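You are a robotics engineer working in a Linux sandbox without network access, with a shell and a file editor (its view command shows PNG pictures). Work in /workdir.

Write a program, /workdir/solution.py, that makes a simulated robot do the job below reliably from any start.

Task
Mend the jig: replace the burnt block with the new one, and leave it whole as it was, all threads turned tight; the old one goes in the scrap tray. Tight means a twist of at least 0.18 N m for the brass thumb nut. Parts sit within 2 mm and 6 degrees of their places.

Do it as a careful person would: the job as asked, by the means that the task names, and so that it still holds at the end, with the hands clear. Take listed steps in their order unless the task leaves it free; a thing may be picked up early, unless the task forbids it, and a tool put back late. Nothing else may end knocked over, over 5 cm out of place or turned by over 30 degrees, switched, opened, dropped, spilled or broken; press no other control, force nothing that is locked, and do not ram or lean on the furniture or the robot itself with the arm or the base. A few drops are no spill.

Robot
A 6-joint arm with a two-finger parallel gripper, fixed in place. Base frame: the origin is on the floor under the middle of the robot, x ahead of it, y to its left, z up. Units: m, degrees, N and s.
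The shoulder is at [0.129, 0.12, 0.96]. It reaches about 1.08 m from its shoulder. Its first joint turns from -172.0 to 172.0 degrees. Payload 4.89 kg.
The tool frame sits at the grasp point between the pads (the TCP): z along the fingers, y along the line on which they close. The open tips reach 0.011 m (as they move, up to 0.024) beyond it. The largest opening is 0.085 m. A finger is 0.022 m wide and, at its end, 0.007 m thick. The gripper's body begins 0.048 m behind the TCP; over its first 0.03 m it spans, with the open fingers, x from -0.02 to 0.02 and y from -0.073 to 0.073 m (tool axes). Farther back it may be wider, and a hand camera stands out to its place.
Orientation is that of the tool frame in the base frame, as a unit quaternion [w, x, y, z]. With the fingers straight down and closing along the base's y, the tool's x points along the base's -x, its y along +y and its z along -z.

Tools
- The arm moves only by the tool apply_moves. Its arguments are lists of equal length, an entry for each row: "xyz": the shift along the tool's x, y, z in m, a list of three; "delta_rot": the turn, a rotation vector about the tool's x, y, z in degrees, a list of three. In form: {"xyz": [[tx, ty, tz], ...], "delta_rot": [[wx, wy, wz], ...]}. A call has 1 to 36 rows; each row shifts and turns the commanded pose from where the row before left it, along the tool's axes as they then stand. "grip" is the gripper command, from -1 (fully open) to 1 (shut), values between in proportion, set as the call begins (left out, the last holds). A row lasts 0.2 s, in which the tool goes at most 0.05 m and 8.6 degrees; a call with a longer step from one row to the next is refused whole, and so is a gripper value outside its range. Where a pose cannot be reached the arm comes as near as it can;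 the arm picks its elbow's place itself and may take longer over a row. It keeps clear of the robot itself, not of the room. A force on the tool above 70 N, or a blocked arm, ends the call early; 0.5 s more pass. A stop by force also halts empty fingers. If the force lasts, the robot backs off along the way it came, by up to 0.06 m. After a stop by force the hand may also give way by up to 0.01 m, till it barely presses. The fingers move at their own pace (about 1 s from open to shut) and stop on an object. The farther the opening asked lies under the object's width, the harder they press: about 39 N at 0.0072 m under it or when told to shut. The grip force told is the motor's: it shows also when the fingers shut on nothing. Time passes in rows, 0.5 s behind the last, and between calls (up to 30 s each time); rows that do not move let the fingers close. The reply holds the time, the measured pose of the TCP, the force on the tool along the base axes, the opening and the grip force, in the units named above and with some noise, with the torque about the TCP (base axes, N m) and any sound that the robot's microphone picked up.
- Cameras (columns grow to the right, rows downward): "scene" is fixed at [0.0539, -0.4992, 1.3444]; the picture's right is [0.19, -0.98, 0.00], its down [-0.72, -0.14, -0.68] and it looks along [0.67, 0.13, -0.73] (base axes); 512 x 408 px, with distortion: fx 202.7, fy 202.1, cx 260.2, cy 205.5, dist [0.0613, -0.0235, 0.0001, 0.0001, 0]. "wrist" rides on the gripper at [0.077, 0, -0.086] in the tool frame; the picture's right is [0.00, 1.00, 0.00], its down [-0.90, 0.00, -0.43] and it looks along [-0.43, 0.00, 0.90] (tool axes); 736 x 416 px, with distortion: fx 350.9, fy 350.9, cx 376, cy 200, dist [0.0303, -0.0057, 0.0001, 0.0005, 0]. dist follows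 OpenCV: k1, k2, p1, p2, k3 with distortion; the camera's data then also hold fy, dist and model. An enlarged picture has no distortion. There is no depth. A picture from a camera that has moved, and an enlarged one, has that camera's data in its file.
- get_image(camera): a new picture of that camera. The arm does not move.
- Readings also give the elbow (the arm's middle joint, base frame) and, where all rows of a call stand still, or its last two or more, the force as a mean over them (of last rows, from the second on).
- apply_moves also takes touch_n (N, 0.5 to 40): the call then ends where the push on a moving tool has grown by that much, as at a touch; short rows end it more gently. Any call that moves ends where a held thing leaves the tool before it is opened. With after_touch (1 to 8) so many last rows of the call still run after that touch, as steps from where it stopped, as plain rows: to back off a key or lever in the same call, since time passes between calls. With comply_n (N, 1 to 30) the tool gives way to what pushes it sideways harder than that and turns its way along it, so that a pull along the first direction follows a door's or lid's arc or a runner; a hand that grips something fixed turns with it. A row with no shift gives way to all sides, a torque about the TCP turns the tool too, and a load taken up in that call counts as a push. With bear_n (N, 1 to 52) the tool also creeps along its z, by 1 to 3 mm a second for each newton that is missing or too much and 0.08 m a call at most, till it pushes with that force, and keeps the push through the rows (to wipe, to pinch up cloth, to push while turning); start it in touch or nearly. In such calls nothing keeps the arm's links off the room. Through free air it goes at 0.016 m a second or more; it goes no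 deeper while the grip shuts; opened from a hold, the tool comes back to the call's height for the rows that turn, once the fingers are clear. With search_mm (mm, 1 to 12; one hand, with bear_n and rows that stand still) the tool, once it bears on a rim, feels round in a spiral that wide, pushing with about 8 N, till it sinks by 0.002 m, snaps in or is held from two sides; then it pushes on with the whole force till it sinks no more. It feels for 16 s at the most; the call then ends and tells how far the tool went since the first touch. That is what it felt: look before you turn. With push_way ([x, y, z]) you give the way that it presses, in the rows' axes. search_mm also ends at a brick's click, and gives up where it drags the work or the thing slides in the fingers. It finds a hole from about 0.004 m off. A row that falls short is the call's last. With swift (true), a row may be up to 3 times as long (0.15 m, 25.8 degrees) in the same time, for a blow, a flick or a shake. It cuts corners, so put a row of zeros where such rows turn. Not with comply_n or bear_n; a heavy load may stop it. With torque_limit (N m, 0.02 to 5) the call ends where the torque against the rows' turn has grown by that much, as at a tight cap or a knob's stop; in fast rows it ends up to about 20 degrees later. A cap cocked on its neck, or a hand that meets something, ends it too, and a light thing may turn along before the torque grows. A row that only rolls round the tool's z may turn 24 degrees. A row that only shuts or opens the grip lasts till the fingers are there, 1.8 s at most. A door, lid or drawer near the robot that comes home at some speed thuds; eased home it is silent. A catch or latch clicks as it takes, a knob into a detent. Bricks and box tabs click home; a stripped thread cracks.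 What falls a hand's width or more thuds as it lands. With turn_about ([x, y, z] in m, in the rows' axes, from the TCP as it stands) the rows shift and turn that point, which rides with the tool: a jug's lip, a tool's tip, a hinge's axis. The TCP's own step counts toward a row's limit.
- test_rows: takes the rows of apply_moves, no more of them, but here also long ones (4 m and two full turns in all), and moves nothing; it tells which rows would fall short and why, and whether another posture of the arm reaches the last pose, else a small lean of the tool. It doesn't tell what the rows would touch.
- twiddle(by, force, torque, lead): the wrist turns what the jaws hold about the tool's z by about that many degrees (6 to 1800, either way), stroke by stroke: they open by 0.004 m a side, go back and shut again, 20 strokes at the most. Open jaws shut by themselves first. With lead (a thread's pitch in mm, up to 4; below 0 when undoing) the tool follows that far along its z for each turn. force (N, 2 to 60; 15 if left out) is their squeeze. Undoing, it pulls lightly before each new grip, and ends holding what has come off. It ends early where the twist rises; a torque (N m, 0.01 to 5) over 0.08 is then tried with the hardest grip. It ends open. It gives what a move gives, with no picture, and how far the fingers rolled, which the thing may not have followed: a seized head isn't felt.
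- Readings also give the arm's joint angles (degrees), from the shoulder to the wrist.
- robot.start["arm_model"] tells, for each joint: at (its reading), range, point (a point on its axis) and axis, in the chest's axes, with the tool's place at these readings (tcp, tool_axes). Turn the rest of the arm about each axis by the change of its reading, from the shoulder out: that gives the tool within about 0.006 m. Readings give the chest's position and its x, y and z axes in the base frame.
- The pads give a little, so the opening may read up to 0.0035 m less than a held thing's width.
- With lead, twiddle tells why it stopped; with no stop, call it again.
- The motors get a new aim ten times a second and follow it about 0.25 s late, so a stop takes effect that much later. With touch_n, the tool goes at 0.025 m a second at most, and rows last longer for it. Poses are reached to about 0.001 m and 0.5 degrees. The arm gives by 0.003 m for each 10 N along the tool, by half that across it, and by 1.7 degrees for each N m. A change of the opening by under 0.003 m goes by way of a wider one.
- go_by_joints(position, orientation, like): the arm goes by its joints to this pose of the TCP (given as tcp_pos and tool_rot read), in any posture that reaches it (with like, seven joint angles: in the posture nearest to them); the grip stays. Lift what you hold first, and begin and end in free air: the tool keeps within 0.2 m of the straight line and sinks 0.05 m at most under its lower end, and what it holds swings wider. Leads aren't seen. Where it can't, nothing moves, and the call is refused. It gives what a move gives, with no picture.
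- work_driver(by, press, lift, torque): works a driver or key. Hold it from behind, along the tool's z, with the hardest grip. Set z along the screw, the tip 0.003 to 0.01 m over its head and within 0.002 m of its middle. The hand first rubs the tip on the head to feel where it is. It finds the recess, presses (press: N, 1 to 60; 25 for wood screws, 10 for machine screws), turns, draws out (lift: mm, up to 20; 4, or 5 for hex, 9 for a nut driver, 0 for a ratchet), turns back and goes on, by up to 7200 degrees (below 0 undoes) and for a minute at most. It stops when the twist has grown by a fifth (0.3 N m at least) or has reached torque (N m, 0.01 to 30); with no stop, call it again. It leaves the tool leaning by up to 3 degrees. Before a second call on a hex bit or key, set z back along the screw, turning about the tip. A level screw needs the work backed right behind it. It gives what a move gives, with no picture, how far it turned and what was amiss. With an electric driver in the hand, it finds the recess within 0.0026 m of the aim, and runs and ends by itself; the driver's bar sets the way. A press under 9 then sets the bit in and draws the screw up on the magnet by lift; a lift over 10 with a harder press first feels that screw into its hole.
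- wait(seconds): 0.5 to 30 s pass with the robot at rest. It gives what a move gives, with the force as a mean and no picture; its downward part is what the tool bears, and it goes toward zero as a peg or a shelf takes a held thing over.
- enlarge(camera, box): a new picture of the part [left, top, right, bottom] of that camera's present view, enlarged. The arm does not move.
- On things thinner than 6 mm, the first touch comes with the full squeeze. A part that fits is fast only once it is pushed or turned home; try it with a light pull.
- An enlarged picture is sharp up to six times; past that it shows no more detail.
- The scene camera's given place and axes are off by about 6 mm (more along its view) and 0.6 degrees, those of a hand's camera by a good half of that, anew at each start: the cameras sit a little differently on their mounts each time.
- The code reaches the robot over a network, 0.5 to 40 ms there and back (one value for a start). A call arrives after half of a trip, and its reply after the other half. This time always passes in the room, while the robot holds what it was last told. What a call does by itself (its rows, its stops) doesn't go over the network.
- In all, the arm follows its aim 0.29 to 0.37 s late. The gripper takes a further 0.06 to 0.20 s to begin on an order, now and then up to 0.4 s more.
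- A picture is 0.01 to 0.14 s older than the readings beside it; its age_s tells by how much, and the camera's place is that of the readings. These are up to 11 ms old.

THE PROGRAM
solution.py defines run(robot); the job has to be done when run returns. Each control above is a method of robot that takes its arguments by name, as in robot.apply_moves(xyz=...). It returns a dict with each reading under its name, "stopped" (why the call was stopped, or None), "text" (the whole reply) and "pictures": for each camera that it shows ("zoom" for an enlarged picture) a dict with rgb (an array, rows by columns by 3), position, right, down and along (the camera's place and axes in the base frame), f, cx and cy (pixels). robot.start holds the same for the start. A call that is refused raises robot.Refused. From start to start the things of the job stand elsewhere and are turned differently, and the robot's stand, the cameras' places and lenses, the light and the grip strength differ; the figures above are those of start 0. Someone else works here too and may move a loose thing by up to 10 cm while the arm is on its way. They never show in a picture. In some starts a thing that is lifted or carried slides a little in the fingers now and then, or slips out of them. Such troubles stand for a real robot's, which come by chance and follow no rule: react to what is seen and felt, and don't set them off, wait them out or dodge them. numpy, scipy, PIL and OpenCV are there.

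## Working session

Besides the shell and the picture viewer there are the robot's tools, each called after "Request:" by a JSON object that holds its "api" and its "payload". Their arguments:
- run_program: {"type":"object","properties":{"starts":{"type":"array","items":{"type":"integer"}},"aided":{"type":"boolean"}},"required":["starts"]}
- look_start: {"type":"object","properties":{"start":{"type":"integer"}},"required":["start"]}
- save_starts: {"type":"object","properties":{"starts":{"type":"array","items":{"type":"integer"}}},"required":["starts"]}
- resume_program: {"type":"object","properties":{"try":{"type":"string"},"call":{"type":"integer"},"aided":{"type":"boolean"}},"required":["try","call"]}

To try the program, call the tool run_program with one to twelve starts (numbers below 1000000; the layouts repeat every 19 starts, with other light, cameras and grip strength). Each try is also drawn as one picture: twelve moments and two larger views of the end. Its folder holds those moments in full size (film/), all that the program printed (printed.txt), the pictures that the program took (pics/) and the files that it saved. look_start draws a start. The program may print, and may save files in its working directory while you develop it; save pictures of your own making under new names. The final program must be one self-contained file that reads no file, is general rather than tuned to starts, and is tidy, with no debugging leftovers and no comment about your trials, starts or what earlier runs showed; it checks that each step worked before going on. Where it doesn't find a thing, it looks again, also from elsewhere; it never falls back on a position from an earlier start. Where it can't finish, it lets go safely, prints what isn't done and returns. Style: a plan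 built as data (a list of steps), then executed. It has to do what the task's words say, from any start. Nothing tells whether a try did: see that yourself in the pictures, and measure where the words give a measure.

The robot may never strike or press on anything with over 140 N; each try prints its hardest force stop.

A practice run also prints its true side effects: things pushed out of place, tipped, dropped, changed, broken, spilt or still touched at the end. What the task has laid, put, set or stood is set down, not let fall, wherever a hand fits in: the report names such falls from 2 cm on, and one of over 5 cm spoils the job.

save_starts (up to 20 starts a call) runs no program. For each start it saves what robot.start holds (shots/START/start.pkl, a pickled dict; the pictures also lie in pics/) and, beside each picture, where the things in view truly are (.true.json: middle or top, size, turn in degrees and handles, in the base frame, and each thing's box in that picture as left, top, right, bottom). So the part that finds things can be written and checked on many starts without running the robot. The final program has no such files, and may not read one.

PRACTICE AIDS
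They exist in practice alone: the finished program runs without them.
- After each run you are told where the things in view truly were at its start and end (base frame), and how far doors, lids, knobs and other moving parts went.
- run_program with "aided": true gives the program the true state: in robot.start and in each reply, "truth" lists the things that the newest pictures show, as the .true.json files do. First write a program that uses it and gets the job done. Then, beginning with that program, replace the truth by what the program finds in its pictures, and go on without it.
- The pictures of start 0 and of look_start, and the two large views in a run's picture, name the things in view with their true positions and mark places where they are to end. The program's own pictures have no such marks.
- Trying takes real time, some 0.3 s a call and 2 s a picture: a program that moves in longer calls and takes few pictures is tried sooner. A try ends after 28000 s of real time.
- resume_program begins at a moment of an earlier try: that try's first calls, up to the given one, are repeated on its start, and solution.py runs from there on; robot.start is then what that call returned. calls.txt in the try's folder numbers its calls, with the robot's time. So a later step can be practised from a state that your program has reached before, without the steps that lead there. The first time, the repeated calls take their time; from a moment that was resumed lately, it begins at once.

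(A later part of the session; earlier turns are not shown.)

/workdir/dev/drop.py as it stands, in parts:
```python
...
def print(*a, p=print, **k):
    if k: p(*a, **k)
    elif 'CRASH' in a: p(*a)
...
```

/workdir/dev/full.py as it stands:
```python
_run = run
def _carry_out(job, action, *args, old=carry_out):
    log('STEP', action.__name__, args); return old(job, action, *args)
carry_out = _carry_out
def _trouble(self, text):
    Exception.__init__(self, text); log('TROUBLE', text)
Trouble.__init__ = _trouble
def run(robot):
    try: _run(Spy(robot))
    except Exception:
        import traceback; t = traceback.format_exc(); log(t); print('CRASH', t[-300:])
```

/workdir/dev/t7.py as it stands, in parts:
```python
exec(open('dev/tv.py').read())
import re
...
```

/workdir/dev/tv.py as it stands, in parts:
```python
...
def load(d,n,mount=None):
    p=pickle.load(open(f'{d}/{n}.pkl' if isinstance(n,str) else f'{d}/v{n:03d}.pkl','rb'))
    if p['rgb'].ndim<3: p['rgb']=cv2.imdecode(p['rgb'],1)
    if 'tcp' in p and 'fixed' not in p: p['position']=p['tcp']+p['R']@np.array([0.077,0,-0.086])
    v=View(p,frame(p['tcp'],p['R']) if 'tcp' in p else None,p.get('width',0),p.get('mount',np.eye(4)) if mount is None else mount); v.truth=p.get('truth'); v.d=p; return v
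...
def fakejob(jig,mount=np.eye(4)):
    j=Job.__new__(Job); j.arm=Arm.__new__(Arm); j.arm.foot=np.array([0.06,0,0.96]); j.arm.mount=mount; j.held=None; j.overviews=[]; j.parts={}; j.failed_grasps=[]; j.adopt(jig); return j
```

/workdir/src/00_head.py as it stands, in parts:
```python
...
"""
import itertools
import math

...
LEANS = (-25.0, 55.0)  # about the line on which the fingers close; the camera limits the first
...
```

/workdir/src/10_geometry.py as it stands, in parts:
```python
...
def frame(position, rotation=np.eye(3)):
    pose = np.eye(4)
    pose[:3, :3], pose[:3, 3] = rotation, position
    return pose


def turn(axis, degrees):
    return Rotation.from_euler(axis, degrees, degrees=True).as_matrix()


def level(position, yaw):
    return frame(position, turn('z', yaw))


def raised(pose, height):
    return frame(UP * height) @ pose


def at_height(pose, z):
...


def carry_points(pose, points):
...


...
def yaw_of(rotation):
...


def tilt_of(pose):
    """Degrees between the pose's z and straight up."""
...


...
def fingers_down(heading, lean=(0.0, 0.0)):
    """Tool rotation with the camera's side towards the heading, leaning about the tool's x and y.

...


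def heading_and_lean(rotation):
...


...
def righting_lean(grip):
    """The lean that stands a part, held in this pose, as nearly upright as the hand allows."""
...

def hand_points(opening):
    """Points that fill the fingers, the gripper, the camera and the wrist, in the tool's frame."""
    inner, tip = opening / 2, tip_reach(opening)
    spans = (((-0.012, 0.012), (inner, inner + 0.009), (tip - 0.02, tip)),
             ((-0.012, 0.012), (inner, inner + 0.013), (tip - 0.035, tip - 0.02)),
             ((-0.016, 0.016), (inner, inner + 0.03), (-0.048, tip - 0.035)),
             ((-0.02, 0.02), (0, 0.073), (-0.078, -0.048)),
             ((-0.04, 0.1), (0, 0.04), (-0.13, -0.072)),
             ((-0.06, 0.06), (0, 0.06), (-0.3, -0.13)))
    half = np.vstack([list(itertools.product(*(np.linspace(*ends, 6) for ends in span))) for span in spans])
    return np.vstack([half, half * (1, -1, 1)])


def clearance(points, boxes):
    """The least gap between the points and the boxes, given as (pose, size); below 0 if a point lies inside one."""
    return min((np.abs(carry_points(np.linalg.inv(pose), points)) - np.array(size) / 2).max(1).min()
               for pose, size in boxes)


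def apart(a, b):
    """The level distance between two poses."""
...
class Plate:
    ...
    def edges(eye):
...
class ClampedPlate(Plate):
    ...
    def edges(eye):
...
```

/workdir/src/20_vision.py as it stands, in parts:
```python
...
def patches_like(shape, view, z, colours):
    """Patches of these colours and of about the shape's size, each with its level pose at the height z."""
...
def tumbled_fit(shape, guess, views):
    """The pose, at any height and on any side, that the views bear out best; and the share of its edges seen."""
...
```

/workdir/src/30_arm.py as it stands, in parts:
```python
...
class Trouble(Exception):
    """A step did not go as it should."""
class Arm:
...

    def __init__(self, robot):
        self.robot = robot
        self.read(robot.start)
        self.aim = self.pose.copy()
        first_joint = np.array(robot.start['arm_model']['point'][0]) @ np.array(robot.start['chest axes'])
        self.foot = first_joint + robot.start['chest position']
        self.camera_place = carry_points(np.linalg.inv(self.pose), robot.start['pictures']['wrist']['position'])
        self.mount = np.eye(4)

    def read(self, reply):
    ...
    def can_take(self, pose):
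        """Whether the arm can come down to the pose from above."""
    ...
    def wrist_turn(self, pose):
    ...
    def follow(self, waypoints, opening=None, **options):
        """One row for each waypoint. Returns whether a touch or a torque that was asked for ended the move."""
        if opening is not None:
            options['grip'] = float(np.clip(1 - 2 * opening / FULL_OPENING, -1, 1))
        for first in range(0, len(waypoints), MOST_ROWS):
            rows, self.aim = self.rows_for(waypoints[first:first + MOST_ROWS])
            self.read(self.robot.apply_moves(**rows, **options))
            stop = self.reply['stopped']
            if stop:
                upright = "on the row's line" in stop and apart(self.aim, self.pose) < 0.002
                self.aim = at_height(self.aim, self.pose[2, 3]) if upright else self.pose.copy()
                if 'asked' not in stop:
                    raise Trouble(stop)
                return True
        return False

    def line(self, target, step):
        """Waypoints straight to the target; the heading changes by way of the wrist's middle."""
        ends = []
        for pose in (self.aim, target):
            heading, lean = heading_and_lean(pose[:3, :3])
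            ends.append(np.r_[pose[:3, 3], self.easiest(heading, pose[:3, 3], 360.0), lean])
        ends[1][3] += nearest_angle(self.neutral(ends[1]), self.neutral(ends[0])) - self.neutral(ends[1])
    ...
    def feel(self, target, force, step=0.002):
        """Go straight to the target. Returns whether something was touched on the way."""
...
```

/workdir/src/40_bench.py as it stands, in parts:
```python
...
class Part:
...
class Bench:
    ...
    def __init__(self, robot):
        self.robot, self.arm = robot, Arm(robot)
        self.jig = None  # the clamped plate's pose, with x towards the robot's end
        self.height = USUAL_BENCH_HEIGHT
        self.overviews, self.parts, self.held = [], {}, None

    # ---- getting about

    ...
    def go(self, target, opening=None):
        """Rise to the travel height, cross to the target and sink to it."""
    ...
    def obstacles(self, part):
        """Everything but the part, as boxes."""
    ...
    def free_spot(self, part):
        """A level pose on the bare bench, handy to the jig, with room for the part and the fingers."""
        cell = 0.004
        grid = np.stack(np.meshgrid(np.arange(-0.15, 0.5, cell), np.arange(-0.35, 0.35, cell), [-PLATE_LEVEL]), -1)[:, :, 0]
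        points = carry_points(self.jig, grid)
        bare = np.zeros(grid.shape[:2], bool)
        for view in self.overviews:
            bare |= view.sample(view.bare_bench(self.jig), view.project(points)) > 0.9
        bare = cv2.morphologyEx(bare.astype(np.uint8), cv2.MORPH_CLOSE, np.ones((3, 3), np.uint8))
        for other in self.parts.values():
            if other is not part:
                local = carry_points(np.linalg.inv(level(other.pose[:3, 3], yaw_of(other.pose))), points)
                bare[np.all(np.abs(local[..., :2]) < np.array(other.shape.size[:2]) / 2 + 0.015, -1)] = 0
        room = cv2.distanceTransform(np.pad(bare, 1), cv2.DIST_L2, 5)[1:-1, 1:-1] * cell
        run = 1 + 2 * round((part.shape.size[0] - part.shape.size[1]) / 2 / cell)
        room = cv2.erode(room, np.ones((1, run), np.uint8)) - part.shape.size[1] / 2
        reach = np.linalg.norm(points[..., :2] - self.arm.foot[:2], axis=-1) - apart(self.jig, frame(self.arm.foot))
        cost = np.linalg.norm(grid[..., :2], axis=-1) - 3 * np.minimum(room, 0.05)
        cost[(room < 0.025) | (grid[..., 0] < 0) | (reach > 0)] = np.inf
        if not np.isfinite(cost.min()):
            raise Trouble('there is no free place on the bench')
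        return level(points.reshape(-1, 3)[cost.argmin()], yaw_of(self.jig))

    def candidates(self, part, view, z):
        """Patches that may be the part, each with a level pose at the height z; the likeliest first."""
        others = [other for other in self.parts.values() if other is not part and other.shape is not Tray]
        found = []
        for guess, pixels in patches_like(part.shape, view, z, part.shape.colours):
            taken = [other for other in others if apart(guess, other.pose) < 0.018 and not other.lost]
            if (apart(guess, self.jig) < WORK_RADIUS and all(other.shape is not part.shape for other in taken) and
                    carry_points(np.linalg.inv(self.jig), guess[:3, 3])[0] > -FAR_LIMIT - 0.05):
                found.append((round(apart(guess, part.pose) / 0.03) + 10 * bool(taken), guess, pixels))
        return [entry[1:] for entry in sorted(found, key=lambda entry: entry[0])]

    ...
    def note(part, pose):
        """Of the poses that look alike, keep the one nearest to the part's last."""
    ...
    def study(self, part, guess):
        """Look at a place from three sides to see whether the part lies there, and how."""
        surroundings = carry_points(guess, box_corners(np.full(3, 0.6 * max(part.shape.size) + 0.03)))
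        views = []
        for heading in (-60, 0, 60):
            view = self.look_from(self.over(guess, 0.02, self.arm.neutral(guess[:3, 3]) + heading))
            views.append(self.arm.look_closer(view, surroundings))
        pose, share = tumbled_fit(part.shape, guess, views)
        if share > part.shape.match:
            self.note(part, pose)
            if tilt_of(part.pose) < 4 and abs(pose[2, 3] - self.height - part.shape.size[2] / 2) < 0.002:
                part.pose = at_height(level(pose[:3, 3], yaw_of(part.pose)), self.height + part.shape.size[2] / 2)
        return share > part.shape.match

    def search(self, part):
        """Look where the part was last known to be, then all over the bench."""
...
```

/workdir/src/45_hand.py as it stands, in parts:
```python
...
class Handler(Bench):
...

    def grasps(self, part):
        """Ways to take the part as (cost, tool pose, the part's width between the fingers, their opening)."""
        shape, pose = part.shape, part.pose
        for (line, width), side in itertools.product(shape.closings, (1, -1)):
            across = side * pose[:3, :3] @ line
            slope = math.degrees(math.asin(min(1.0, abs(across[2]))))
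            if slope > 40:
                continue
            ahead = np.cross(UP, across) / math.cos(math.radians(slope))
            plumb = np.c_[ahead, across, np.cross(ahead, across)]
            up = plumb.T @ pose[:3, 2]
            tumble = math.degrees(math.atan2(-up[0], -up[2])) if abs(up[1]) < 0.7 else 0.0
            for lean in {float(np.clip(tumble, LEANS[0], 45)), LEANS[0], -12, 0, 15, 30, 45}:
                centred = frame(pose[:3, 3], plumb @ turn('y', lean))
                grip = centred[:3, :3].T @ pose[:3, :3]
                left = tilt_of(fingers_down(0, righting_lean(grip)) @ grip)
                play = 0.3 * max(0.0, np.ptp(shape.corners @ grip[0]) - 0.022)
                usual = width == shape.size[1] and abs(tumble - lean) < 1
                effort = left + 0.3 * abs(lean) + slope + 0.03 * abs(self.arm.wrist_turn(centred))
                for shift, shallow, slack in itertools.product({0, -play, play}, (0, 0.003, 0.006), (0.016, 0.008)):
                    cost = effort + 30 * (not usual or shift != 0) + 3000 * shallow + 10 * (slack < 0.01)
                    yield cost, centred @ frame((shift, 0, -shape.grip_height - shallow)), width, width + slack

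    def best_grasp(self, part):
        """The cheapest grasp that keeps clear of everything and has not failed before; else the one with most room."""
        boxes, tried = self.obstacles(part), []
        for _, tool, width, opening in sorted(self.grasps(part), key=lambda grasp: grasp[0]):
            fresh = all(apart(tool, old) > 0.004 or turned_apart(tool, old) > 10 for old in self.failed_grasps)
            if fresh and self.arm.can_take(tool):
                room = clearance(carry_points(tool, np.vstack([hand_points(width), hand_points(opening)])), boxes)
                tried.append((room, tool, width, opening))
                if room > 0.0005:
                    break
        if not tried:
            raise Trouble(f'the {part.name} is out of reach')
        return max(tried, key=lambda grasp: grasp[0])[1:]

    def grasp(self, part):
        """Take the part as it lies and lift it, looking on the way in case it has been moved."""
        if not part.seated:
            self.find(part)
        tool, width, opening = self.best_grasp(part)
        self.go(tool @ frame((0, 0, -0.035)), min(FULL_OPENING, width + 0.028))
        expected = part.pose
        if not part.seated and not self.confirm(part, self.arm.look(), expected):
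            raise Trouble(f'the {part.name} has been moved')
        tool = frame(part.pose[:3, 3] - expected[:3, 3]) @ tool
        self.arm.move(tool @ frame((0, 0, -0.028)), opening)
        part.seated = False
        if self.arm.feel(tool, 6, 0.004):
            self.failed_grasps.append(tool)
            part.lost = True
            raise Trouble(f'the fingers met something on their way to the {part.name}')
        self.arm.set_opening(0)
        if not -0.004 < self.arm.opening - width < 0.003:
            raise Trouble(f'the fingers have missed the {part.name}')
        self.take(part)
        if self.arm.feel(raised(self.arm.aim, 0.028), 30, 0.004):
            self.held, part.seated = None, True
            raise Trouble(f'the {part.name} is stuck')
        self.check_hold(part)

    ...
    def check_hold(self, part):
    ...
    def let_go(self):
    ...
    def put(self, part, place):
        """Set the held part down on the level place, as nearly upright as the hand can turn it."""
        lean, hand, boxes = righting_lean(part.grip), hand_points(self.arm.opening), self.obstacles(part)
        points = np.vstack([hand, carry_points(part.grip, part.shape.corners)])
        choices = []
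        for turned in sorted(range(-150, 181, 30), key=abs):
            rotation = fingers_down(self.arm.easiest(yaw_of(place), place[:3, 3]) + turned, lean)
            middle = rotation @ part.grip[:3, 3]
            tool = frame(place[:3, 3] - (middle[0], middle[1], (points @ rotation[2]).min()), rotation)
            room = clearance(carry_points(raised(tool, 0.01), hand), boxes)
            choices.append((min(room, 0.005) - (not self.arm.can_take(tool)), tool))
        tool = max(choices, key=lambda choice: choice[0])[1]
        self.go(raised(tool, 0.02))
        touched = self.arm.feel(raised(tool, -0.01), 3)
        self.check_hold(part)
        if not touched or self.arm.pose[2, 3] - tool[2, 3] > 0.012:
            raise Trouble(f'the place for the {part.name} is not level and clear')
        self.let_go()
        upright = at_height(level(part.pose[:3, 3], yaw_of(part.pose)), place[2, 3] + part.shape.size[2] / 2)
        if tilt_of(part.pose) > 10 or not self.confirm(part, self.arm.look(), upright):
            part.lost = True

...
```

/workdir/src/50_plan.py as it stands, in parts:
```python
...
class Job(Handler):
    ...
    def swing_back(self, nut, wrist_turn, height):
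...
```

```bash
cd /workdir; python3 - <<'E'
def sub(f, a, b):
    s = open(f).read(); assert s.count(a) == 1, (f, a, s.count(a)); open(f, 'w').write(s.replace(a, b))
sub('src/30_arm.py', '''                return True
        return False

    def line''', '''                return True
            if 'out of reach' in self.reply['text']:
                self.aim = self.pose.copy()
                if options.keys() - {'grip'}:
                    raise Trouble('the arm falls short')
                break
        return False

    def line''')
s = open('src/45_hand.py').read()
a, b = s.index('    def __init__'), s.index('    def grasp(self')
s = s[:a] + '''    def grasps(self, part):
        """Ways to take the part as (cost, tool pose, the part's width between the fingers, their opening).

        A part that lies aslant is taken by its faces or, with the hand less aslant, by its edges."""
        shape, pose = part.shape, part.pose
        for line, side, kept in itertools.product(shape.closings, (1, -1), (1, 0.5, 0)):
            normal = side * pose[:3, :3] @ line
            slant = math.degrees(math.asin(np.clip(normal[2], -1, 1)))
            slope, askew = abs(kept * slant), abs((1 - kept) * slant)
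            if slope > 40 or askew > 40 or 0 < askew < 5:
                continue
            plumb = turn('z', yaw_of(normal[:, None]) - 90) @ turn('x', kept * slant) @ turn('y', 180)
            spread = shape.corners @ pose[:3, :3].T @ plumb[:, 1]
            width, sunk = np.ptp(spread), np.ptp(spread) / 2 * math.sin(math.radians(askew))
            up = plumb.T @ pose[:3, 2]
            tumble = math.degrees(math.atan2(-up[0], -up[2])) if abs(up[1]) < 0.7 else 0.0
            for lean in {float(np.clip(tumble, LEANS[0], 45)), LEANS[0], -12, 0, 15, 30, 45}:
                centred = frame(pose[:3, 3] + plumb[:, 1] * (spread.max() + spread.min()) / 2, plumb @ turn('y', lean))
                grip = centred[:3, :3].T @ pose[:3, :3]
                left = tilt_of(fingers_down(0, righting_lean(grip)) @ grip)
                play = 0.3 * max(0.0, np.ptp(shape.corners @ grip[0]) - 0.022)
                usual = abs(width - shape.size[1]) < 0.001 and abs(tumble - lean) < 1
                effort = left + 0.3 * abs(lean) + slope + 2 * askew + 0.03 * abs(self.arm.wrist_turn(centred))
                for shift, shallow, slack in itertools.product({0, -play, play}, (0, 0.003, 0.006), (0.016, 0.008)):
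                    cost = effort + 30 * (not usual or shift != 0) + 3000 * shallow + 10 * (slack < 0.01)
                    yield cost, centred @ frame((shift, 0, sunk - shape.grip_height - shallow)), width, width + slack

    def best_grasp(self, part):
        """The cheapest grasp that keeps clear of everything and is unlike any that failed; else the one with most room."""
        boxes, tight = self.obstacles(part), []
        for _, tool, width, opening in sorted(self.grasps(part), key=lambda grasp: grasp[0]):
            if any(apart(tool, old) < 0.008 and abs(tool[:3, 1] @ old[:3, 1]) > 0.98 for old in self.bumps):
                continue
            room = clearance(carry_points(tool, np.vstack([hand_points(width), hand_points(opening)])), boxes)
            if room < 0.0005:
                tight.append((room, tool, width, opening))
            elif self.arm.can_take(tool):
                return tool, width, opening
        for _, tool, width, opening in sorted(tight, key=lambda grasp: -grasp[0]):
            if self.arm.can_take(tool):
                return tool, width, opening
        raise Trouble(f'the {part.name} is out of reach')

''' + s[b:]
s = s.replace("self.failed_grasps.append(tool)", "self.bumps.append(tool)")
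s = s.replace('''            choices.append((min(room, 0.005) - (not self.arm.can_take(tool)), tool))
        tool = max(choices, key=lambda choice: choice[0])[1]
        self.go(raised(tool, 0.02))
        touched = self.arm.feel(raised(tool, -0.01), 3)
        self.check_hold(part)
        if not touched or self.arm.pose[2, 3] - tool[2, 3] > 0.012:
''', '''            choices.append((-min(room, 0.005), tool))
        choices.sort(key=lambda choice: choice[0])
        tool = next((tool for _, tool in choices if self.arm.can_take(tool)), choices[0][1])
        self.go(raised(tool, 0.02))
        touched = self.arm.feel(raised(tool, -0.012), 3)
        self.check_hold(part)
        if not touched or self.arm.pose[2, 3] - tool[2, 3] > 0.012:
            self.bumps.append(place)
''')
open('src/45_hand.py', 'w').write(s)
sub('src/40_bench.py', "        self.overviews, self.parts, self.held = [], {}, None\n", "        self.overviews, self.parts, self.held = [], {}, None\n        self.bumps = []  # poses at which the hand met something that was not foreseen\n")
sub('src/40_bench.py', "        room = cv2.distanceTransform", "        for bump in self.bumps:\n            bare[np.linalg.norm(points[..., :2] - bump[:2, 3], axis=-1) < 0.02] = 0\n        room = cv2.distanceTransform")
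sub('src/40_bench.py', '''        pose, share = tumbled_fit(part.shape, guess, views)
        if share > part.shape.match:
            self.note(part, pose)
            if tilt_of(part.pose) < 4 and abs(pose[2, 3] - self.height - part.shape.size[2] / 2) < 0.002:
                part.pose = at_height(level(pose[:3, 3], yaw_of(part.pose)), self.height + part.shape.size[2] / 2)
        return share > part.shape.match
''', '''        pose, share = tumbled_fit(part.shape, guess, views)
        if share < part.shape.match or any(other.shape is part.shape for other in self.others_at(pose, part)):
            return False
        self.note(part, pose)
        if tilt_of(part.pose) < 4 and abs(pose[2, 3] - self.height - part.shape.size[2] / 2) < 0.002:
            part.pose = at_height(level(pose[:3, 3], yaw_of(part.pose)), self.height + part.shape.size[2] / 2)
        return True
''')
sub('src/40_bench.py', '''    def candidates(self, part, view, z):
        """Patches that may be the part, each with a level pose at the height z; the likeliest first."""
        others = [other for other in self.parts.values() if other is not part and other.shape is not Tray]
        found = []
        for guess, pixels in patches_like(part.shape, view, z, part.shape.colours):
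            taken = [other for other in others if apart(guess, other.pose) < 0.018 and not other.lost]
''', '''    def others_at(self, pose, part):
        """The other parts that are known to lie at the pose."""
        return [other for other in self.parts.values()
                if other is not part and other.shape is not Tray and not other.lost and apart(pose, other.pose) < 0.018]

    def candidates(self, part, view, z):
        """Patches that may be the part, each with a level pose at the height z; the likeliest first."""
        found = []
        for guess, pixels in patches_like(part.shape, view, z, part.shape.colours):
            taken = self.others_at(guess, part)
''')
sub('dev/tv.py', "j.failed_grasps=[]", "j.bumps=[]; j.arm.can_take=lambda p: np.linalg.norm((p[:3,3]-0.24*p[:3,2]-j.arm.foot)[:2])<0.89 and abs(j.arm.wrist_turn(p))<150")
E
cat > /tmp/a.py <<'E'
exec(open('dev/tv.py').read())
import re
def case(d, name):
    n = max(int(f[-7:-4]) for f in glob.glob(d+'/v*.pkl')); v = load(d, n); j = fakejob(v.d['jig'])
    shapes = {'near nut':Nut,'far nut':Nut,'plate':Plate,'burnt block':BurntBlock,'new block':Block,'tray':Tray}
    for k,(pose,grip,seated) in v.d['parts'].items(): j.parts[k]=Part(k,shapes[k],pose,False)
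    p=j.parts[name]; print(d,name,'tilt %.0f'%tilt_of(p.pose), carry_points(np.linalg.inv(j.jig),p.pose[:3,3])*1e3)
    for k in range(4):
        t0=time.time(); tool,w,o=j.best_grasp(p); h,l=heading_and_lean(tool[:3,:3])
        room=clearance(carry_points(tool, np.vstack([hand_points(w), hand_points(o)])), j.obstacles(p))
        print('  h %.0f'%h,l,'w %.1f o %.1f room %.1f'%(w*1e3,o*1e3,room*1e3),'part in tool',(np.linalg.inv(tool)@p.pose)[:3,3]*1e3,'%.1fs'%(time.time()-t0)); j.bumps.append(tool)
    for q in j.parts.values():
        if q.shape is not Tray and q is not p and q.shape is not BurntBlock:
            j.bumps=[]; tool,w,o=j.best_grasp(q); h,l=heading_and_lean(tool[:3,:3]); print('   ',q.name,'tilt %.0f'%tilt_of(q.pose),'turn %.0f'%j.arm.wrist_turn(tool),l,'w %.1f o %.1f'%(w*1e3,o*1e3),(np.linalg.inv(tool)@q.pose)[:3,3]*1e3)
case('runs/024_start6','plate'); case('runs/024_start11','new block')
E
python3 /tmp/a.py; grep -m3 -A1 "out of reach" runs/024_start11/log.txt | cut -c1-260
```

```text
runs/024_start6 plate tilt 28 [  0.19 -89.43 -30.9 ]
  h -130 [  0. -12.] w 50.5 o 58.5 room 2.8 part in tool [35.4  0.   5. ] 8.2s
  h 58 [-32.16  26.94] w 35.3 o 51.3 room 1.7 part in tool [-36.2    0.    10.96] 14.5s
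  h 63 [-33.93  40.21] w 35.3 o 51.3 room 0.5 part in tool [-32.82   0.     7.96] 16.4s
  h -132 [-14.28 -11.75] w 52.9 o 60.9 room -0.5 part in tool [34.71 -0.   16.53] 17.4s
    near nut tilt 0 turn 109 [ 0. 45.] w 28.0 o 36.0 [ 1.57  0.   24.  ]
    far nut tilt 0 turn 7 [-0. -0.] w 28.0 o 44.0 [ 0. -0. 18.]
    new block tilt 0 turn 32 [-0. -0.] w 24.0 o 40.0 [ 0.  0. 24.]
runs/024_start11 new block tilt 10 [-33.73  26.14 -10.83]
  h -136 [  0. -25.] w 42.5 o 58.5 room 1.2 part in tool [ 0.   -0.   23.26] 10.8s
  h 44 [ 0. 45.] w 42.5 o 58.5 room -0.3 part in tool [ 0.    0.   26.26] 11.0s
  h -226 [ -0.02 -12.  ] w 24.0 o 32.0 room -2.0 part in tool [ 6.55 -0.   30.  ] 10.8s
  h -226 [ -0.02 -12.  ] w 24.0 o 32.0 room -2.3 part in tool [-6.55 -0.   30.  ] 9.3s
    near nut tilt 0 turn 1 [-0. -0.] w 28.0 o 44.0 [ 0. -0. 18.]
    far nut tilt 0 turn 2 [-0. -0.] w 27.9 o 43.9 [ 0. -0. 18.]
    plate tilt 0 turn 44 [ 0. -0.] w 52.0 o 68.0 [-0.  0. 17.]
195 t349 go.move.follow r3 p[ 781.4 -534.   937.1] h-217.8 l[-0.  -0.4] F[-0.4  0.   0.1] T[-0.01 -0.01  0.02] w85.0 g0 out of reach, approached as far as the arm can: row 3 (row 3: joint 3 at its end (1 is at the shoulder); short by 0.009 m and 1.0 degrees)
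196 t350 look_from.look.rest r0 p[ 781.3 -533.9  937. ] h-217.8 l[-0.  -0.4] F[-0.3 -0.3 -0.2] T[ 0.03 -0.03  0.02] w85.0 g0 
--
220 t388 go.move.follow r3 p[ 782.7 -536.9  941.9] h-217.3 l[-0.2 -1.3] F[0.1 0.  0.5] T[ 0.   -0.03 -0.02] w85.2 g0 out of reach, approached as far as the arm can: row 3 (row 3: joint 3 at its end (1 is at the shoulder); short by 0.005 m and 1.0 degrees)
221 t389 look_from.look.rest r0 p[ 782.3 -536.5  942. ] h-217.3 l[-0.1 -1.2] F[-0.  -0.2  0.2] T[ 0.02 -0.01  0.01] w85.2 g0 
--
245 t427 go.move.follow r3 p[ 783.3 -535.1  941.2] h-217.1 l[ 0.1 -0.8] F[-0.3 -0.2 -0.6] T[-0.01 -0.01 -0.01] w85.3 g0 out of reach, approached as far as the arm can: row 3 (row 3: joint 3 at its end (1 is at the shoulder); short by 0.005 m and 1.0 degrees)
246 t428 look_from.look.rest r0 p[ 783.2 -534.9  941.3] h-217.1 l[ 0.1 -0.8] F[-0.2 -0.3 -0. ] T[-0.01  0.02 -0.02] w85.3 g0 
```

```bash
cd /workdir; python3 - <<'E'
def sub(f, a, b):
    s = open(f).read(); assert s.count(a) == 1, (f, a, s.count(a)); open(f, 'w').write(s.replace(a, b))
sub('src/00_head.py', "import itertools\n", "import functools\nimport itertools\n")
sub('src/10_geometry.py', "def hand_points(opening):", "@functools.lru_cache(maxsize=256)\ndef hand_points(opening):")
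sub('src/10_geometry.py', '''    return min((np.abs(carry_points(np.linalg.inv(pose), points)) - np.array(size) / 2).max(1).min()
               for pose, size in boxes)''', '''    return min((np.abs(pose[:3, :3].T @ (points.T - pose[:3, 3:])) - np.c_[size,].T / 2).max(0).min()
               for pose, size in boxes)'''.replace("np.c_[size,].T", "np.reshape(size, (3, 1))"))
sub('src/45_hand.py', '''            if slope > 40 or askew > 40 or 0 < askew < 5:
                continue
            plumb = turn('z', yaw_of(normal[:, None]) - 90) @ turn('x', kept * slant) @ turn('y', 180)
            spread = shape.corners @ pose[:3, :3].T @ plumb[:, 1]
            width, sunk = np.ptp(spread), np.ptp(spread) / 2 * math.sin(math.radians(askew))
''', '''            plumb = turn('z', yaw_of(normal[:, None]) - 90) @ turn('x', kept * slant) @ turn('y', 180)
            spread = shape.corners @ pose[:3, :3].T @ plumb[:, 1]
            width, sunk = np.ptp(spread), np.ptp(spread) / 2 * math.sin(math.radians(askew))
            if slope > 40 or (kept < 1 and not 5 < askew < 40) or width > np.ptp(shape.corners @ line) + 0.007:
                continue
''')
sub('src/45_hand.py', "if not -0.004 < self.arm.opening - width < 0.003:", "if not -0.008 < self.arm.opening - width < 0.003:")
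sub('src/50_plan.py', '''                self.let_go()
                return
            self.swing_back(nut, 75''', '''                self.let_go()
                print(f'The {name} bears a twist of {sorted(twists)[-2]:.2f} N m.')
                return
            self.swing_back(nut, 75''')
E
python3 /tmp/a.py | grep -v "^    "; dev/build.sh dev/hooks.py dev/full.py; python3 -c "import ast;ast.parse(open('solution.py').read())"
```

```text
runs/024_start6 plate tilt 28 [  0.19 -89.43 -30.9 ]
  h -130 [  0. -12.] w 50.5 o 58.5 room 2.8 part in tool [35.4  0.   5. ] 1.4s
  h -132 [-14.28 -11.75] w 52.9 o 60.9 room -0.5 part in tool [34.71 -0.   16.53] 1.6s
  h -130 [ 0. -0.] w 50.5 o 58.5 room -2.6 part in tool [-34.2  -0.    5. ] 1.4s
  h -130 [-14.17  -0.02] w 52.9 o 60.9 room -3.1 part in tool [ 0.   -0.   16.53] 1.3s
runs/024_start11 new block tilt 10 [-33.73  26.14 -10.83]
  h -136 [  0. -25.] w 42.5 o 58.5 room 1.2 part in tool [ 0.   -0.   23.26] 1.8s
  h 44 [ 0. 45.] w 42.5 o 58.5 room -0.3 part in tool [ 0.    0.   26.26] 2.1s
  h -226 [ -0.02 -12.  ] w 24.0 o 32.0 room -2.0 part in tool [ 6.55 -0.   30.  ] 2.4s
  h -226 [ -0.02 -12.  ] w 24.0 o 32.0 room -2.3 part in tool [-6.55 -0.   30.  ] 2.0s
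```

Request:
{"api": "run_program", "payload": {"starts": [100,101,102,103,104,105,106,107,108,109,110,111]}}

```text
start 100: the program ran to its end; ended at 1349 s after 854 calls; force stops 0; side effects: none; picture: runs/026_start100/film.png
truly, at the start (base frame, m): orange clamp plate middle [0.65, -0.51, 0.797], turned 180.0 degrees; new block middle [0.411, -0.593, 0.765], turned -137.0 degrees; brass thumb nut middle [0.698, -0.51, 0.81], turned -180.0 degrees; brass thumb nut middle [0.602, -0.51, 0.81], turned -180.0 degrees; burnt block middle [0.65, -0.51, 0.789], turned 180.0 degrees; scrap tray top [0.296, -0.572, 0.754], turned 175.0 degrees
truly, at the end (base frame, m): orange clamp plate middle [0.65, -0.51, 0.797], turned -180.0 degrees; new block middle [0.65, -0.51, 0.789], turned 0.0 degrees; brass thumb nut middle [0.698, -0.51, 0.81], turned -171.0 degrees; brass thumb nut middle [0.602, -0.51, 0.81], turned -143.0 degrees; burnt block middle [0.297, -0.573, 0.769], turned 175.0 degrees; scrap tray top [0.296, -0.572, 0.754], turned 175.0 degrees; scrap tray middle [0.296, -0.572, 0.765], turned 175.0 degrees
Trouble: stopped in row 3: the held thing left the tool; the commanded pose is now the measured one.
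Trouble: the near nut is not to be seen.
Trouble: the near nut is not to be seen.
Trouble: the near nut is not to be seen.
Trouble: the near nut is not to be seen.
Trouble: the near nut is not to be seen.
Trouble: stopped in row 10: the held thing left the tool; the commanded pose is now the measured one.
Trouble: the burnt block has been moved.
The near nut bears a twist of 0.41 N m.
The far nut bears a twist of 0.39 N m.
The jig is mended.

start 101: the program ran to its end; ended at 677 s after 438 calls; force stops 0; side effects: none; picture: runs/026_start101/film.png
truly, at the start (base frame, m): orange clamp plate middle [0.82, 0.24, 0.797], turned -135.0 degrees; new block middle [0.74, 0.107, 0.765], turned 51.0 degrees; brass thumb nut middle [0.854, 0.274, 0.81], turned -135.0 degrees; brass thumb nut middle [0.786, 0.206, 0.81], turned -135.0 degrees; burnt block middle [0.82, 0.24, 0.789], turned -135.0 degrees; scrap tray top [0.66, -0.016, 0.754], turned -99.0 degrees
truly, at the end (base frame, m): orange clamp plate middle [0.82, 0.24, 0.797], turned -135.0 degrees; new block middle [0.82, 0.24, 0.789], turned 44.0 degrees; brass thumb nut middle [0.854, 0.274, 0.81], turned -141.0 degrees; brass thumb nut middle [0.786, 0.206, 0.81], turned -140.0 degrees; burnt block middle [0.661, -0.015, 0.769], turned -99.0 degrees; scrap tray top [0.66, -0.016, 0.754], turned -99.0 degrees; scrap tray middle [0.66, -0.016, 0.765], turned -99.0 degrees
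Trouble: the new block has been moved.
The near nut bears a twist of 0.39 N m.
The far nut bears a twist of 0.41 N m.
The jig is mended.

start 102: the program ran to its end; ended at 702 s after 420 calls; force stops 0; side effects: none; picture: runs/026_start102/film.png
truly, at the start (base frame, m): orange clamp plate middle [0.6, -0.56, 0.797], turned 180.0 degrees; new block middle [0.522, -0.636, 0.765], turned -124.0 degrees; brass thumb nut middle [0.648, -0.56, 0.81], turned -180.0 degrees; brass thumb nut middle [0.552, -0.56, 0.81], turned -180.0 degrees; burnt block middle [0.6, -0.56, 0.789], turned 180.0 degrees; scrap tray top [0.354, -0.526, 0.754], turned 127.0 degrees
truly, at the end (base frame, m): orange clamp plate middle [0.6, -0.56, 0.797], turned 180.0 degrees; new block middle [0.6, -0.56, 0.789], turned 0.0 degrees; brass thumb nut middle [0.648, -0.56, 0.81], turned -170.0 degrees; brass thumb nut middle [0.552, -0.56, 0.81], turned 66.0 degrees; burnt block middle [0.354, -0.527, 0.769], turned 127.0 degrees; scrap tray top [0.354, -0.526, 0.754], turned 127.0 degrees; scrap tray middle [0.354, -0.526, 0.765], turned 127.0 degrees
The near nut bears a twist of 0.38 N m.
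The far nut bears a twist of 0.37 N m.
The jig is mended.

start 103: the program ran to its end; ended at 677 s after 427 calls; force stops 0; side effects: none; picture: runs/026_start103/film.png
truly, at the start (base frame, m): orange clamp plate middle [0.65, -0.51, 0.797], turned 180.0 degrees; new block middle [0.519, -0.374, 0.765], turned 96.0 degrees; brass thumb nut middle [0.698, -0.51, 0.81], turned -180.0 degrees; brass thumb nut middle [0.602, -0.51, 0.81], turned -180.0 degrees; burnt block middle [0.65, -0.51, 0.789], turned 180.0 degrees; scrap tray top [0.472, -0.591, 0.754], turned 103.0 degrees; scrap tray middle [0.472, -0.591, 0.765], turned 103.0 degrees
truly, at the end (base frame, m): orange clamp plate middle [0.65, -0.51, 0.797], turned 180.0 degrees; new block middle [0.65, -0.51, 0.789], turned -180.0 degrees; brass thumb nut middle [0.698, -0.51, 0.81], turned -167.0 degrees; brass thumb nut middle [0.602, -0.51, 0.81], turned -175.0 degrees; burnt block middle [0.473, -0.592, 0.769], turned 102.0 degrees; scrap tray top [0.472, -0.591, 0.754], turned 103.0 degrees; scrap tray middle [0.472, -0.591, 0.765], turned 103.0 degrees
Trouble: the plate has been moved.
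The near nut bears a twist of 0.44 N m.
The far nut bears a twist of 0.41 N m.
The jig is mended.

start 104: the program ran to its end; ended at 720 s after 421 calls; force stops 0; side effects: none; picture: runs/026_start104/film.png
truly, at the start (base frame, m): orange clamp plate middle [0.6, -0.56, 0.797], turned 180.0 degrees; new block middle [0.604, -0.68, 0.765], turned 76.0 degrees; brass thumb nut middle [0.648, -0.56, 0.81], turned -180.0 degrees; brass thumb nut middle [0.552, -0.56, 0.81], turned -180.0 degrees; burnt block middle [0.6, -0.56, 0.789], turned 180.0 degrees; scrap tray top [0.303, -0.649, 0.754], turned 154.0 degrees; scrap tray middle [0.303, -0.649, 0.765], turned 154.0 degrees
truly, at the end (base frame, m): orange clamp plate middle [0.6, -0.56, 0.797], turned -180.0 degrees; new block middle [0.6, -0.56, 0.789], turned -180.0 degrees; brass thumb nut middle [0.648, -0.56, 0.81], turned -169.0 degrees; brass thumb nut middle [0.552, -0.56, 0.81], turned 72.0 degrees; burnt block middle [0.303, -0.648, 0.769], turned 154.0 degrees; scrap tray top [0.303, -0.649, 0.754], turned 154.0 degrees; scrap tray middle [0.303, -0.649, 0.765], turned 154.0 degrees
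The near nut bears a twist of 0.38 N m.
The far nut bears a twist of 0.40 N m.
The jig is mended.

start 105: the program ran to its end; ended at 685 s after 409 calls; force stops 0; side effects: none; picture: runs/026_start105/film.png
truly, at the start (base frame, m): orange clamp plate middle [0.82, 0.17, 0.797], turned -135.0 degrees; new block middle [0.755, 0.026, 0.765], turned -131.0 degrees; brass thumb nut middle [0.854, 0.203, 0.81], turned -135.0 degrees; brass thumb nut middle [0.786, 0.136, 0.81], turned -135.0 degrees; burnt block middle [0.82, 0.17, 0.789], turned -135.0 degrees; scrap tray top [0.611, -0.092, 0.754], turned -142.0 degrees; scrap tray middle [0.611, -0.092, 0.765], turned -142.0 degrees
truly, at the end (base frame, m): orange clamp plate middle [0.821, 0.17, 0.797], turned -135.0 degrees; new block middle [0.82, 0.17, 0.789], turned -135.0 degrees; brass thumb nut middle [0.854, 0.203, 0.81], turned -138.0 degrees; brass thumb nut middle [0.786, 0.136, 0.81], turned -143.0 degrees; burnt block middle [0.611, -0.092, 0.769], turned -142.0 degrees; scrap tray top [0.611, -0.092, 0.754], turned -142.0 degrees; scrap tray middle [0.611, -0.092, 0.765], turned -142.0 degrees
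The near nut bears a twist of 0.35 N m.
The far nut bears a twist of 0.38 N m.
The jig is mended.

start 106: the program ran to its end; ended at 683 s after 413 calls; force stops 0; side effects: none; picture: runs/026_start106/film.png
truly, at the start (base frame, m): orange clamp plate middle [0.75, -0.51, 0.797], turned 180.0 degrees; new block middle [0.614, -0.46, 0.765], turned -81.0 degrees; brass thumb nut middle [0.798, -0.51, 0.81], turned -180.0 degrees; brass thumb nut middle [0.702, -0.51, 0.81], turned -180.0 degrees; burnt block middle [0.75, -0.51, 0.789], turned 180.0 degrees; scrap tray top [0.481, -0.563, 0.754], turned -159.0 degrees; scrap tray middle [0.481, -0.563, 0.765], turned -159.0 degrees
truly, at the end (base frame, m): orange clamp plate middle [0.75, -0.51, 0.797], turned 180.0 degrees; new block middle [0.75, -0.51, 0.789], turned 0.0 degrees; brass thumb nut middle [0.798, -0.51, 0.81], turned -156.0 degrees; brass thumb nut middle [0.702, -0.51, 0.81], turned -178.0 degrees; burnt block middle [0.482, -0.562, 0.769], turned -159.0 degrees; scrap tray top [0.481, -0.563, 0.754], turned -159.0 degrees; scrap tray middle [0.481, -0.563, 0.765], turned -159.0 degrees
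The near nut bears a twist of 0.31 N m.
The far nut bears a twist of 0.37 N m.
The jig is mended.

start 107: the program ran to its end; ended at 723 s after 446 calls; force stops 0; side effects: none; picture: runs/026_start107/film.png
truly, at the start (base frame, m): orange clamp plate middle [0.65, -0.61, 0.797], turned 180.0 degrees; new block middle [0.495, -0.626, 0.765], turned 59.0 degrees; brass thumb nut middle [0.698, -0.61, 0.81], turned -180.0 degrees; brass thumb nut middle [0.602, -0.61, 0.81], turned -180.0 degrees; burnt block middle [0.65, -0.61, 0.789], turned 180.0 degrees; scrap tray top [0.355, -0.711, 0.754], turned 174.0 degrees
truly, at the end (base frame, m): orange clamp plate middle [0.65, -0.61, 0.797], turned -180.0 degrees; new block middle [0.65, -0.61, 0.789], turned 180.0 degrees; brass thumb nut middle [0.698, -0.61, 0.81], turned -180.0 degrees; brass thumb nut middle [0.602, -0.61, 0.81], turned 53.0 degrees; burnt block middle [0.356, -0.71, 0.769], turned 175.0 degrees; scrap tray top [0.355, -0.711, 0.754], turned 174.0 degrees; scrap tray middle [0.355, -0.711, 0.765], turned 174.0 degrees
Trouble: the new block has been moved.
The near nut bears a twist of 0.38 N m.
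The far nut bears a twist of 0.40 N m.
The jig is mended.

start 108: the program ran to its end; ended at 685 s after 406 calls; force stops 0; side effects: none; picture: runs/026_start108/film.png
truly, at the start (base frame, m): orange clamp plate middle [0.785, 0.134, 0.797], turned -135.0 degrees; new block middle [0.723, 0.224, 0.765], turned -50.0 degrees; brass thumb nut middle [0.819, 0.168, 0.81], turned -135.0 degrees; brass thumb nut middle [0.751, 0.1, 0.81], turned -135.0 degrees; scrap tray top [0.687, -0.118, 0.754], turned -142.0 degrees
truly, at the end (base frame, m): orange clamp plate middle [0.785, 0.134, 0.797], turned -135.0 degrees; new block middle [0.785, 0.134, 0.789], turned 45.0 degrees; brass thumb nut middle [0.819, 0.168, 0.81], turned 136.0 degrees; brass thumb nut middle [0.751, 0.1, 0.81], turned -130.0 degrees; burnt block middle [0.688, -0.116, 0.769], turned -142.0 degrees; scrap tray top [0.687, -0.118, 0.754], turned -142.0 degrees; scrap tray middle [0.687, -0.118, 0.765], turned -142.0 degrees
The near nut bears a twist of 0.36 N m.
The far nut bears a twist of 0.37 N m.
The jig is mended.

start 109: the program ran to its end; ended at 698 s after 411 calls; force stops 0; side effects: none; picture: runs/026_start109/film.png
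truly, at the start (base frame, m): orange clamp plate middle [0.6, -0.61, 0.797], turned 180.0 degrees; new block middle [0.375, -0.676, 0.765], turned -55.0 degrees; brass thumb nut middle [0.648, -0.61, 0.81], turned -180.0 degrees; brass thumb nut middle [0.552, -0.61, 0.81], turned -180.0 degrees; burnt block middle [0.6, -0.61, 0.789], turned 180.0 degrees; scrap tray top [0.434, -0.49, 0.754], turned 61.0 degrees; scrap tray middle [0.434, -0.49, 0.765], turned 61.0 degrees
truly, at the end (base frame, m): orange clamp plate middle [0.6, -0.61, 0.797], turned 180.0 degrees; new block middle [0.6, -0.61, 0.789], turned 0.0 degrees; brass thumb nut middle [0.648, -0.61, 0.81], turned -156.0 degrees; brass thumb nut middle [0.552, -0.61, 0.81], turned 69.0 degrees; burnt block middle [0.433, -0.49, 0.769], turned 61.0 degrees; scrap tray top [0.434, -0.49, 0.754], turned 61.0 degrees; scrap tray middle [0.434, -0.49, 0.765], turned 61.0 degrees
The near nut bears a twist of 0.46 N m.
The far nut bears a twist of 0.48 N m.
The jig is mended.

start 110: the program ran to its end; ended at 686 s after 405 calls; force stops 0; side effects: none; picture: runs/026_start110/film.png
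truly, at the start (base frame, m): orange clamp plate middle [0.65, -0.56, 0.797], turned 180.0 degrees; new block middle [0.476, -0.659, 0.765], turned -133.0 degrees; brass thumb nut middle [0.698, -0.56, 0.81], turned -180.0 degrees; brass thumb nut middle [0.602, -0.56, 0.81], turned -180.0 degrees; burnt block middle [0.65, -0.56, 0.789], turned 180.0 degrees; scrap tray top [0.482, -0.466, 0.754], turned -112.0 degrees; scrap tray middle [0.482, -0.466, 0.765], turned -112.0 degrees
truly, at the end (base frame, m): orange clamp plate middle [0.65, -0.56, 0.797], turned 180.0 degrees; new block middle [0.65, -0.56, 0.789], turned 0.0 degrees; brass thumb nut middle [0.698, -0.56, 0.81], turned -149.0 degrees; brass thumb nut middle [0.602, -0.56, 0.81], turned -170.0 degrees; burnt block middle [0.482, -0.467, 0.769], turned 68.0 degrees; scrap tray top [0.482, -0.466, 0.754], turned -112.0 degrees; scrap tray middle [0.482, -0.466, 0.765], turned -112.0 degrees
The near nut bears a twist of 0.32 N m.
The far nut bears a twist of 0.34 N m.
The jig is mended.

start 111: the program ran to its end; ended at 717 s after 427 calls; force stops 0; side effects: none; picture: runs/026_start111/film.png
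truly, at the start (base frame, m): orange clamp plate middle [0.65, -0.56, 0.797], turned 180.0 degrees; new block middle [0.476, -0.627, 0.765], turned 122.0 degrees; brass thumb nut middle [0.698, -0.56, 0.81], turned -180.0 degrees; brass thumb nut middle [0.602, -0.56, 0.81], turned -180.0 degrees; burnt block middle [0.65, -0.56, 0.789], turned 180.0 degrees; scrap tray top [0.365, -0.61, 0.754], turned -102.0 degrees
truly, at the end (base frame, m): orange clamp plate middle [0.65, -0.56, 0.797], turned 180.0 degrees; new block middle [0.65, -0.56, 0.789], turned -180.0 degrees; brass thumb nut middle [0.698, -0.56, 0.81], turned -179.0 degrees; brass thumb nut middle [0.602, -0.56, 0.81], turned 180.0 degrees; burnt block middle [0.366, -0.61, 0.769], turned 78.0 degrees; scrap tray top [0.365, -0.61, 0.754], turned -102.0 degrees; scrap tray middle [0.365, -0.61, 0.765], turned -102.0 degrees
Trouble: the near nut has been moved.
The near nut bears a twist of 0.40 N m.
The far nut bears a twist of 0.33 N m.
The jig is mended.
```

```bash
cd /workdir; grep -n -B4 -A3 "left the tool;" runs/026_start100/log.txt | grep -v "edges\|view" | cut -c1-170 | head -24; grep -E "^(STEP|TROUBLE)|edges Nut" runs/026_start100/log.txt | sed -n 4,60p | cut -c1-130 | awk '/share 0.[4-9]|share 1|TROUBLE|STEP/' | head -40
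```

```text
70-62 t126 swing_back.roll.follow r14 p[ 602.1 -508.4  834.4] h16.7 l[0.3 0.2] F[-0.8 -0.1 -0.9] T[-0.03 -0.02  0.02] w36.5 g0 
71-63 t129 stroke.roll.follow r14 p[ 601.8 -509.9  835.7] h-103.1 l[0.  0.2] F[ 0.9 -6.2 -1.2] T[-0.13 -0.05 -0.02] w26.6 g33 
72-64 t131 comes_away.feel.follow r4 p[ 601.  -508.3  841.5] h-103.1 l[-0.1 -0.2] F[ 0.4  0.  -0.5] T[ 0.   -0.04  0.01] w26.6 g34 
73-66 t132 rise.move.follow r1 p[ 601.  -507.5  866.8] h-103.1 l[-0.1 -0.2] F[-0.3  0.5  0.1] T[-0.02  0.   -0.02] w17.2 g1 
74:67 t133 go.move.follow r10 p[ 604.5 -500.3  867.4] h-108.7 l[ 0.1 -0.1] F[0.8 0.  0. ] T[-0.02 -0.02  0.03] w17.9 g0 stopped in row 3: the held thing left the tool; th
75:TROUBLE stopped in row 3: the held thing left the tool; the commanded pose is now the measured one
76-68 t134 carry_out.regroup.rest r0 p[ 604.5 -500.7  867.5] h-108.8 l[ 0.1 -0.1] F[ 0.  -0.1  0.1] T[ 0.    0.01 -0.02] w17.9 g0 
77-69 t135 regroup.set_opening.follow r1 p[ 604.5 -500.7  867.5] h-108.8 l[ 0.1 -0.1] F[-0.  -0.1  0.1] T[-0.01 -0.03 -0.02] w28.2 g0 
78-70 t138 go.move.follow r15 p[ 604.4 -501.2  946.9] h-222.9 l[-0.1 -0.2] F[ 0.4  1.  -0.4] T[ 0.01 -0.01 -0.01] w84.8 g0 
--
660-534 t875 grasp.feel.follow r8 p[ 650.3 -510.6  807.3] h-180.1 l[-0.2 -0.1] F[1.1 0.6 0.3] T[ 0.01 -0.03  0.01] w39.7 g0 
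661-535 t876 grasp.set_opening.follow r1 p[ 649.5 -510.3  807.6] h-180.0 l[-0.5 -0. ] F[-0.6  1.4  0.6] T[0.03 0.02 0.01] w24.1 g34 
662-536 t878 grasp.feel.follow r8 p[ 650.3 -510.2  835.2] h-180.1 l[-0.2 -0.1] F[0.2 0.8 0.1] T[0.01 0.02 0.02] w24.1 g34 heard: pop
663-537 t879 rise.move.follow r1 p[ 651.4 -509.6  866.8] h-180.1 l[-0.3  0. ] F[ 0.1 -0.4 -0.2] T[ 0.02  0.   -0.03] w24.1 g34 
664:538 t882 go.move.follow r10 p[ 297.3 -571.1  918.1] h-184.7 l[-0.  -0.3] F[ 0.4 -0.5  0.2] T[0.06 0.02 0.  ] w0.1 g26 heard: thud | stopped in row 10: the held thing 
665:TROUBLE stopped in row 10: the held thing left the tool; the commanded pose is now the measured one
666-539 t883 carry_out.regroup.rest r0 p[ 297.4 -571.   918.1] h-184.7 l[-0.  -0.2] F[0.3 0.2 0.2] T[ 0.03  0.   -0.03] w0.1 g26 
667-540 t885 regroup.set_opening.follow r1 p[ 297.4 -571.   918.1] h-184.7 l[-0.  -0.2] F[0.1 0.3 0.2] T[0.   0.02 0.  ] w10.0 g0 
668-541 t887 go.move.follow r8 p[ 297.2 -570.9  948.4] h-247.5 l[ 0.  -0.2] F[ 0.3 -0.4  0.4] T[0.01 0.01 0.  ] w85.3 g0 
STEP lay_aside ('near nut',)
TROUBLE stopped in row 3: the held thing left the tool; the commanded pose is now the measured one
   edges Nut at [ 697.81 -510.19  810.25] yaw 19.5 moved [  1.03  -1.55  -2.46 -19.33 -20.96  -3.47] share 0.75
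   edges Nut at [ 697.57 -510.79  812.71] yaw 117.2 moved [ -0.13  -0.26  -0.65 -18.22  -0.19  -6.64] share 0.42
   edges Nut at [ 697.99 -510.2   814.47] yaw -54.8 moved [  0.12   0.04   1.11  -8.23 -11.14  -1.7 ] share 0.57
   edges Nut at [ 698.15 -510.24  810.11] yaw -55.3 moved [ -0.72  -1.36  -1.   -18.52   9.92   2.2 ] share 0.79
   edges Nut at [ 698.42 -510.6   810.15] yaw -150.9 moved [  0.4   -2.27  -0.93 -41.36  -5.87  -3.82] share 0.74
   edges Nut at [ 535.79 -408.98  753.12] yaw 128.6 moved [  0.02  -0.47  -0.78 -10.41  -4.29  -1.98] share 0.66
   edges Nut at [ 535.62 -408.52  756.72] yaw -39.6 moved [ 0.21  0.12  1.8  13.91 -3.42 -1.54] share 0.80
   edges Nut at [ 534.79 -407.66  756.51] yaw 41.4 moved [-0.03  1.01  1.46 -3.75 -0.85  3.09] share 0.45
   edges Nut at [ 536.54 -408.42  756.51] yaw -58.6 moved [  0.8    0.41   1.08 -12.88  -6.92  -4.73] share 0.50
   edges Nut at [ 534.41 -408.66  760.8 ] yaw 117.8 moved [-0.16  1.05 -1.38  7.37 -4.55 -3.85] share 0.44
   edges Nut at [ 534.52 -407.23  759.43] yaw 47.8 moved [ 0.11  1.37 -0.58 12.8  -0.18 -4.94] share 0.46
   edges Nut at [ 535.87 -408.86  756.72] yaw 140.4 moved [-0.41 -0.1   0.04 -0.    0.01  0.  ] share 0.73
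   edges Nut at [ 649.83 -400.94  764.93] yaw -1.3 moved [ 0.32  0.56 -0.53  3.53  1.69 -4.21] share 0.53
   edges Nut at [ 649.53 -405.62  763.81] yaw 177.6 moved [-0.26 -0.71 -0.8   0.47  0.53 -0.59] share 0.55
   edges Nut at [ 648.4  -404.3   769.67] yaw 177.2 moved [  0.34   5.32   0.02 -11.23  -1.14  -0.44] share 0.40
   edges Nut at [ 649.3  -404.96  764.88] yaw -2.4 moved [-0.03  1.25 -0.6  -1.54  2.2   0.63] share 0.45
   edges Nut at [ 649.96 -406.12  761.03] yaw 3.1 moved [ 0.1  -1.34  0.95 -1.91 -3.75  5.3 ] share 0.43
   edges Nut at [ 650.37 -404.99  761.58] yaw -93.5 moved [ 0.99 -0.07  0.36 -7.8  -6.65  1.01] share 0.43
   edges Nut at [ 697.32 -510.35  812.62] yaw 111.9 moved [ -0.45   0.29  -0.5  -14.2   17.62  -3.98] share 0.40
   edges Nut at [ 698.21 -510.28  810.06] yaw 125.1 moved [  1.21   0.67  -0.7    7.89 -17.51  -0.08] share 0.79
   edges Nut at [ 698.1  -510.18  814.47] yaw 117.2 moved [-0.15 -0.03  1.04  9.51 14.07 -1.51] share 0.55
   edges Nut at [ 699.15 -510.8   812.75] yaw 88.9 moved [-0.14  0.1   1.78  9.26 -1.   -1.69] share 0.42
   edges Nut at [ 698.58 -510.47  809.64] yaw -102.0 moved [ -0.01  -1.77   0.17 -21.75  -2.29   0.07] share 0.72
TROUBLE the near nut is not to be seen
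   edges Nut at [ 650.   -401.02  764.36] yaw -1.2 moved [ 0.44  0.19 -0.44  3.72  1.57 -4.12] share 0.53
   edges Nut at [ 649.45 -405.61  763.32] yaw 177.3 moved [-0.01 -0.94 -0.8   0.71 -0.24  0.1 ] share 0.53
   edges Nut at [ 649.99 -405.79  763.97] yaw 154.4 moved [-0.73  0.26 -0.3   2.55 -7.41 -3.89] share 0.40
   edges Nut at [ 649.48 -404.8   764.62] yaw 89.2 moved [-1.22 -0.11 -0.41 -4.68 -0.99 -4.05] share 0.45
   edges Nut at [ 650.12 -406.08  760.49] yaw 88.7 moved [-1.21 -0.24  0.52 -4.73  1.98  4.61] share 0.43
   edges Nut at [ 650.79 -404.74  761.59] yaw -97.8 moved [ 0.7   0.37  0.37 -5.29 -4.93 -0.28] share 0.42
   edges Nut at [ 698.17 -510.25  810.16] yaw 37.9 moved [  0.94  -1.42  -2.27 -20.14 -18.91   5.6 ] share 0.77
   edges Nut at [ 697.95 -510.75  811.55] yaw 129.5 moved [  0.01  -1.02  -1.19 -25.93  -1.66  -3.47] share 0.52
   edges Nut at [ 698.33 -510.33  810.11] yaw -138.4 moved [  0.49  -1.03  -0.64 -15.9   -6.23  -0.79] share 0.78
   edges Nut at [ 698.18 -510.24  814.57] yaw 32.1 moved [ 0.02  0.22  0.89 11.85 -7.75  0.34] share 0.54
   edges Nut at [ 698.32 -510.43  810.12] yaw -146.9 moved [ -0.78  -1.78  -2.07 -25.22  15.6    0.42] share 0.78
   edges Nut at [ 698.14 -510.4   810.06] yaw -98.1 moved [ -0.17  -1.94   0.21 -23.54  -0.46  -0.93] share 0.73
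TROUBLE the near nut is not to be seen
   edges Nut at [ 649.78 -400.71  765.03] yaw -1.7 moved [ 0.29  1.2  -0.7   2.51  0.88 -3.07] share 0.53
```

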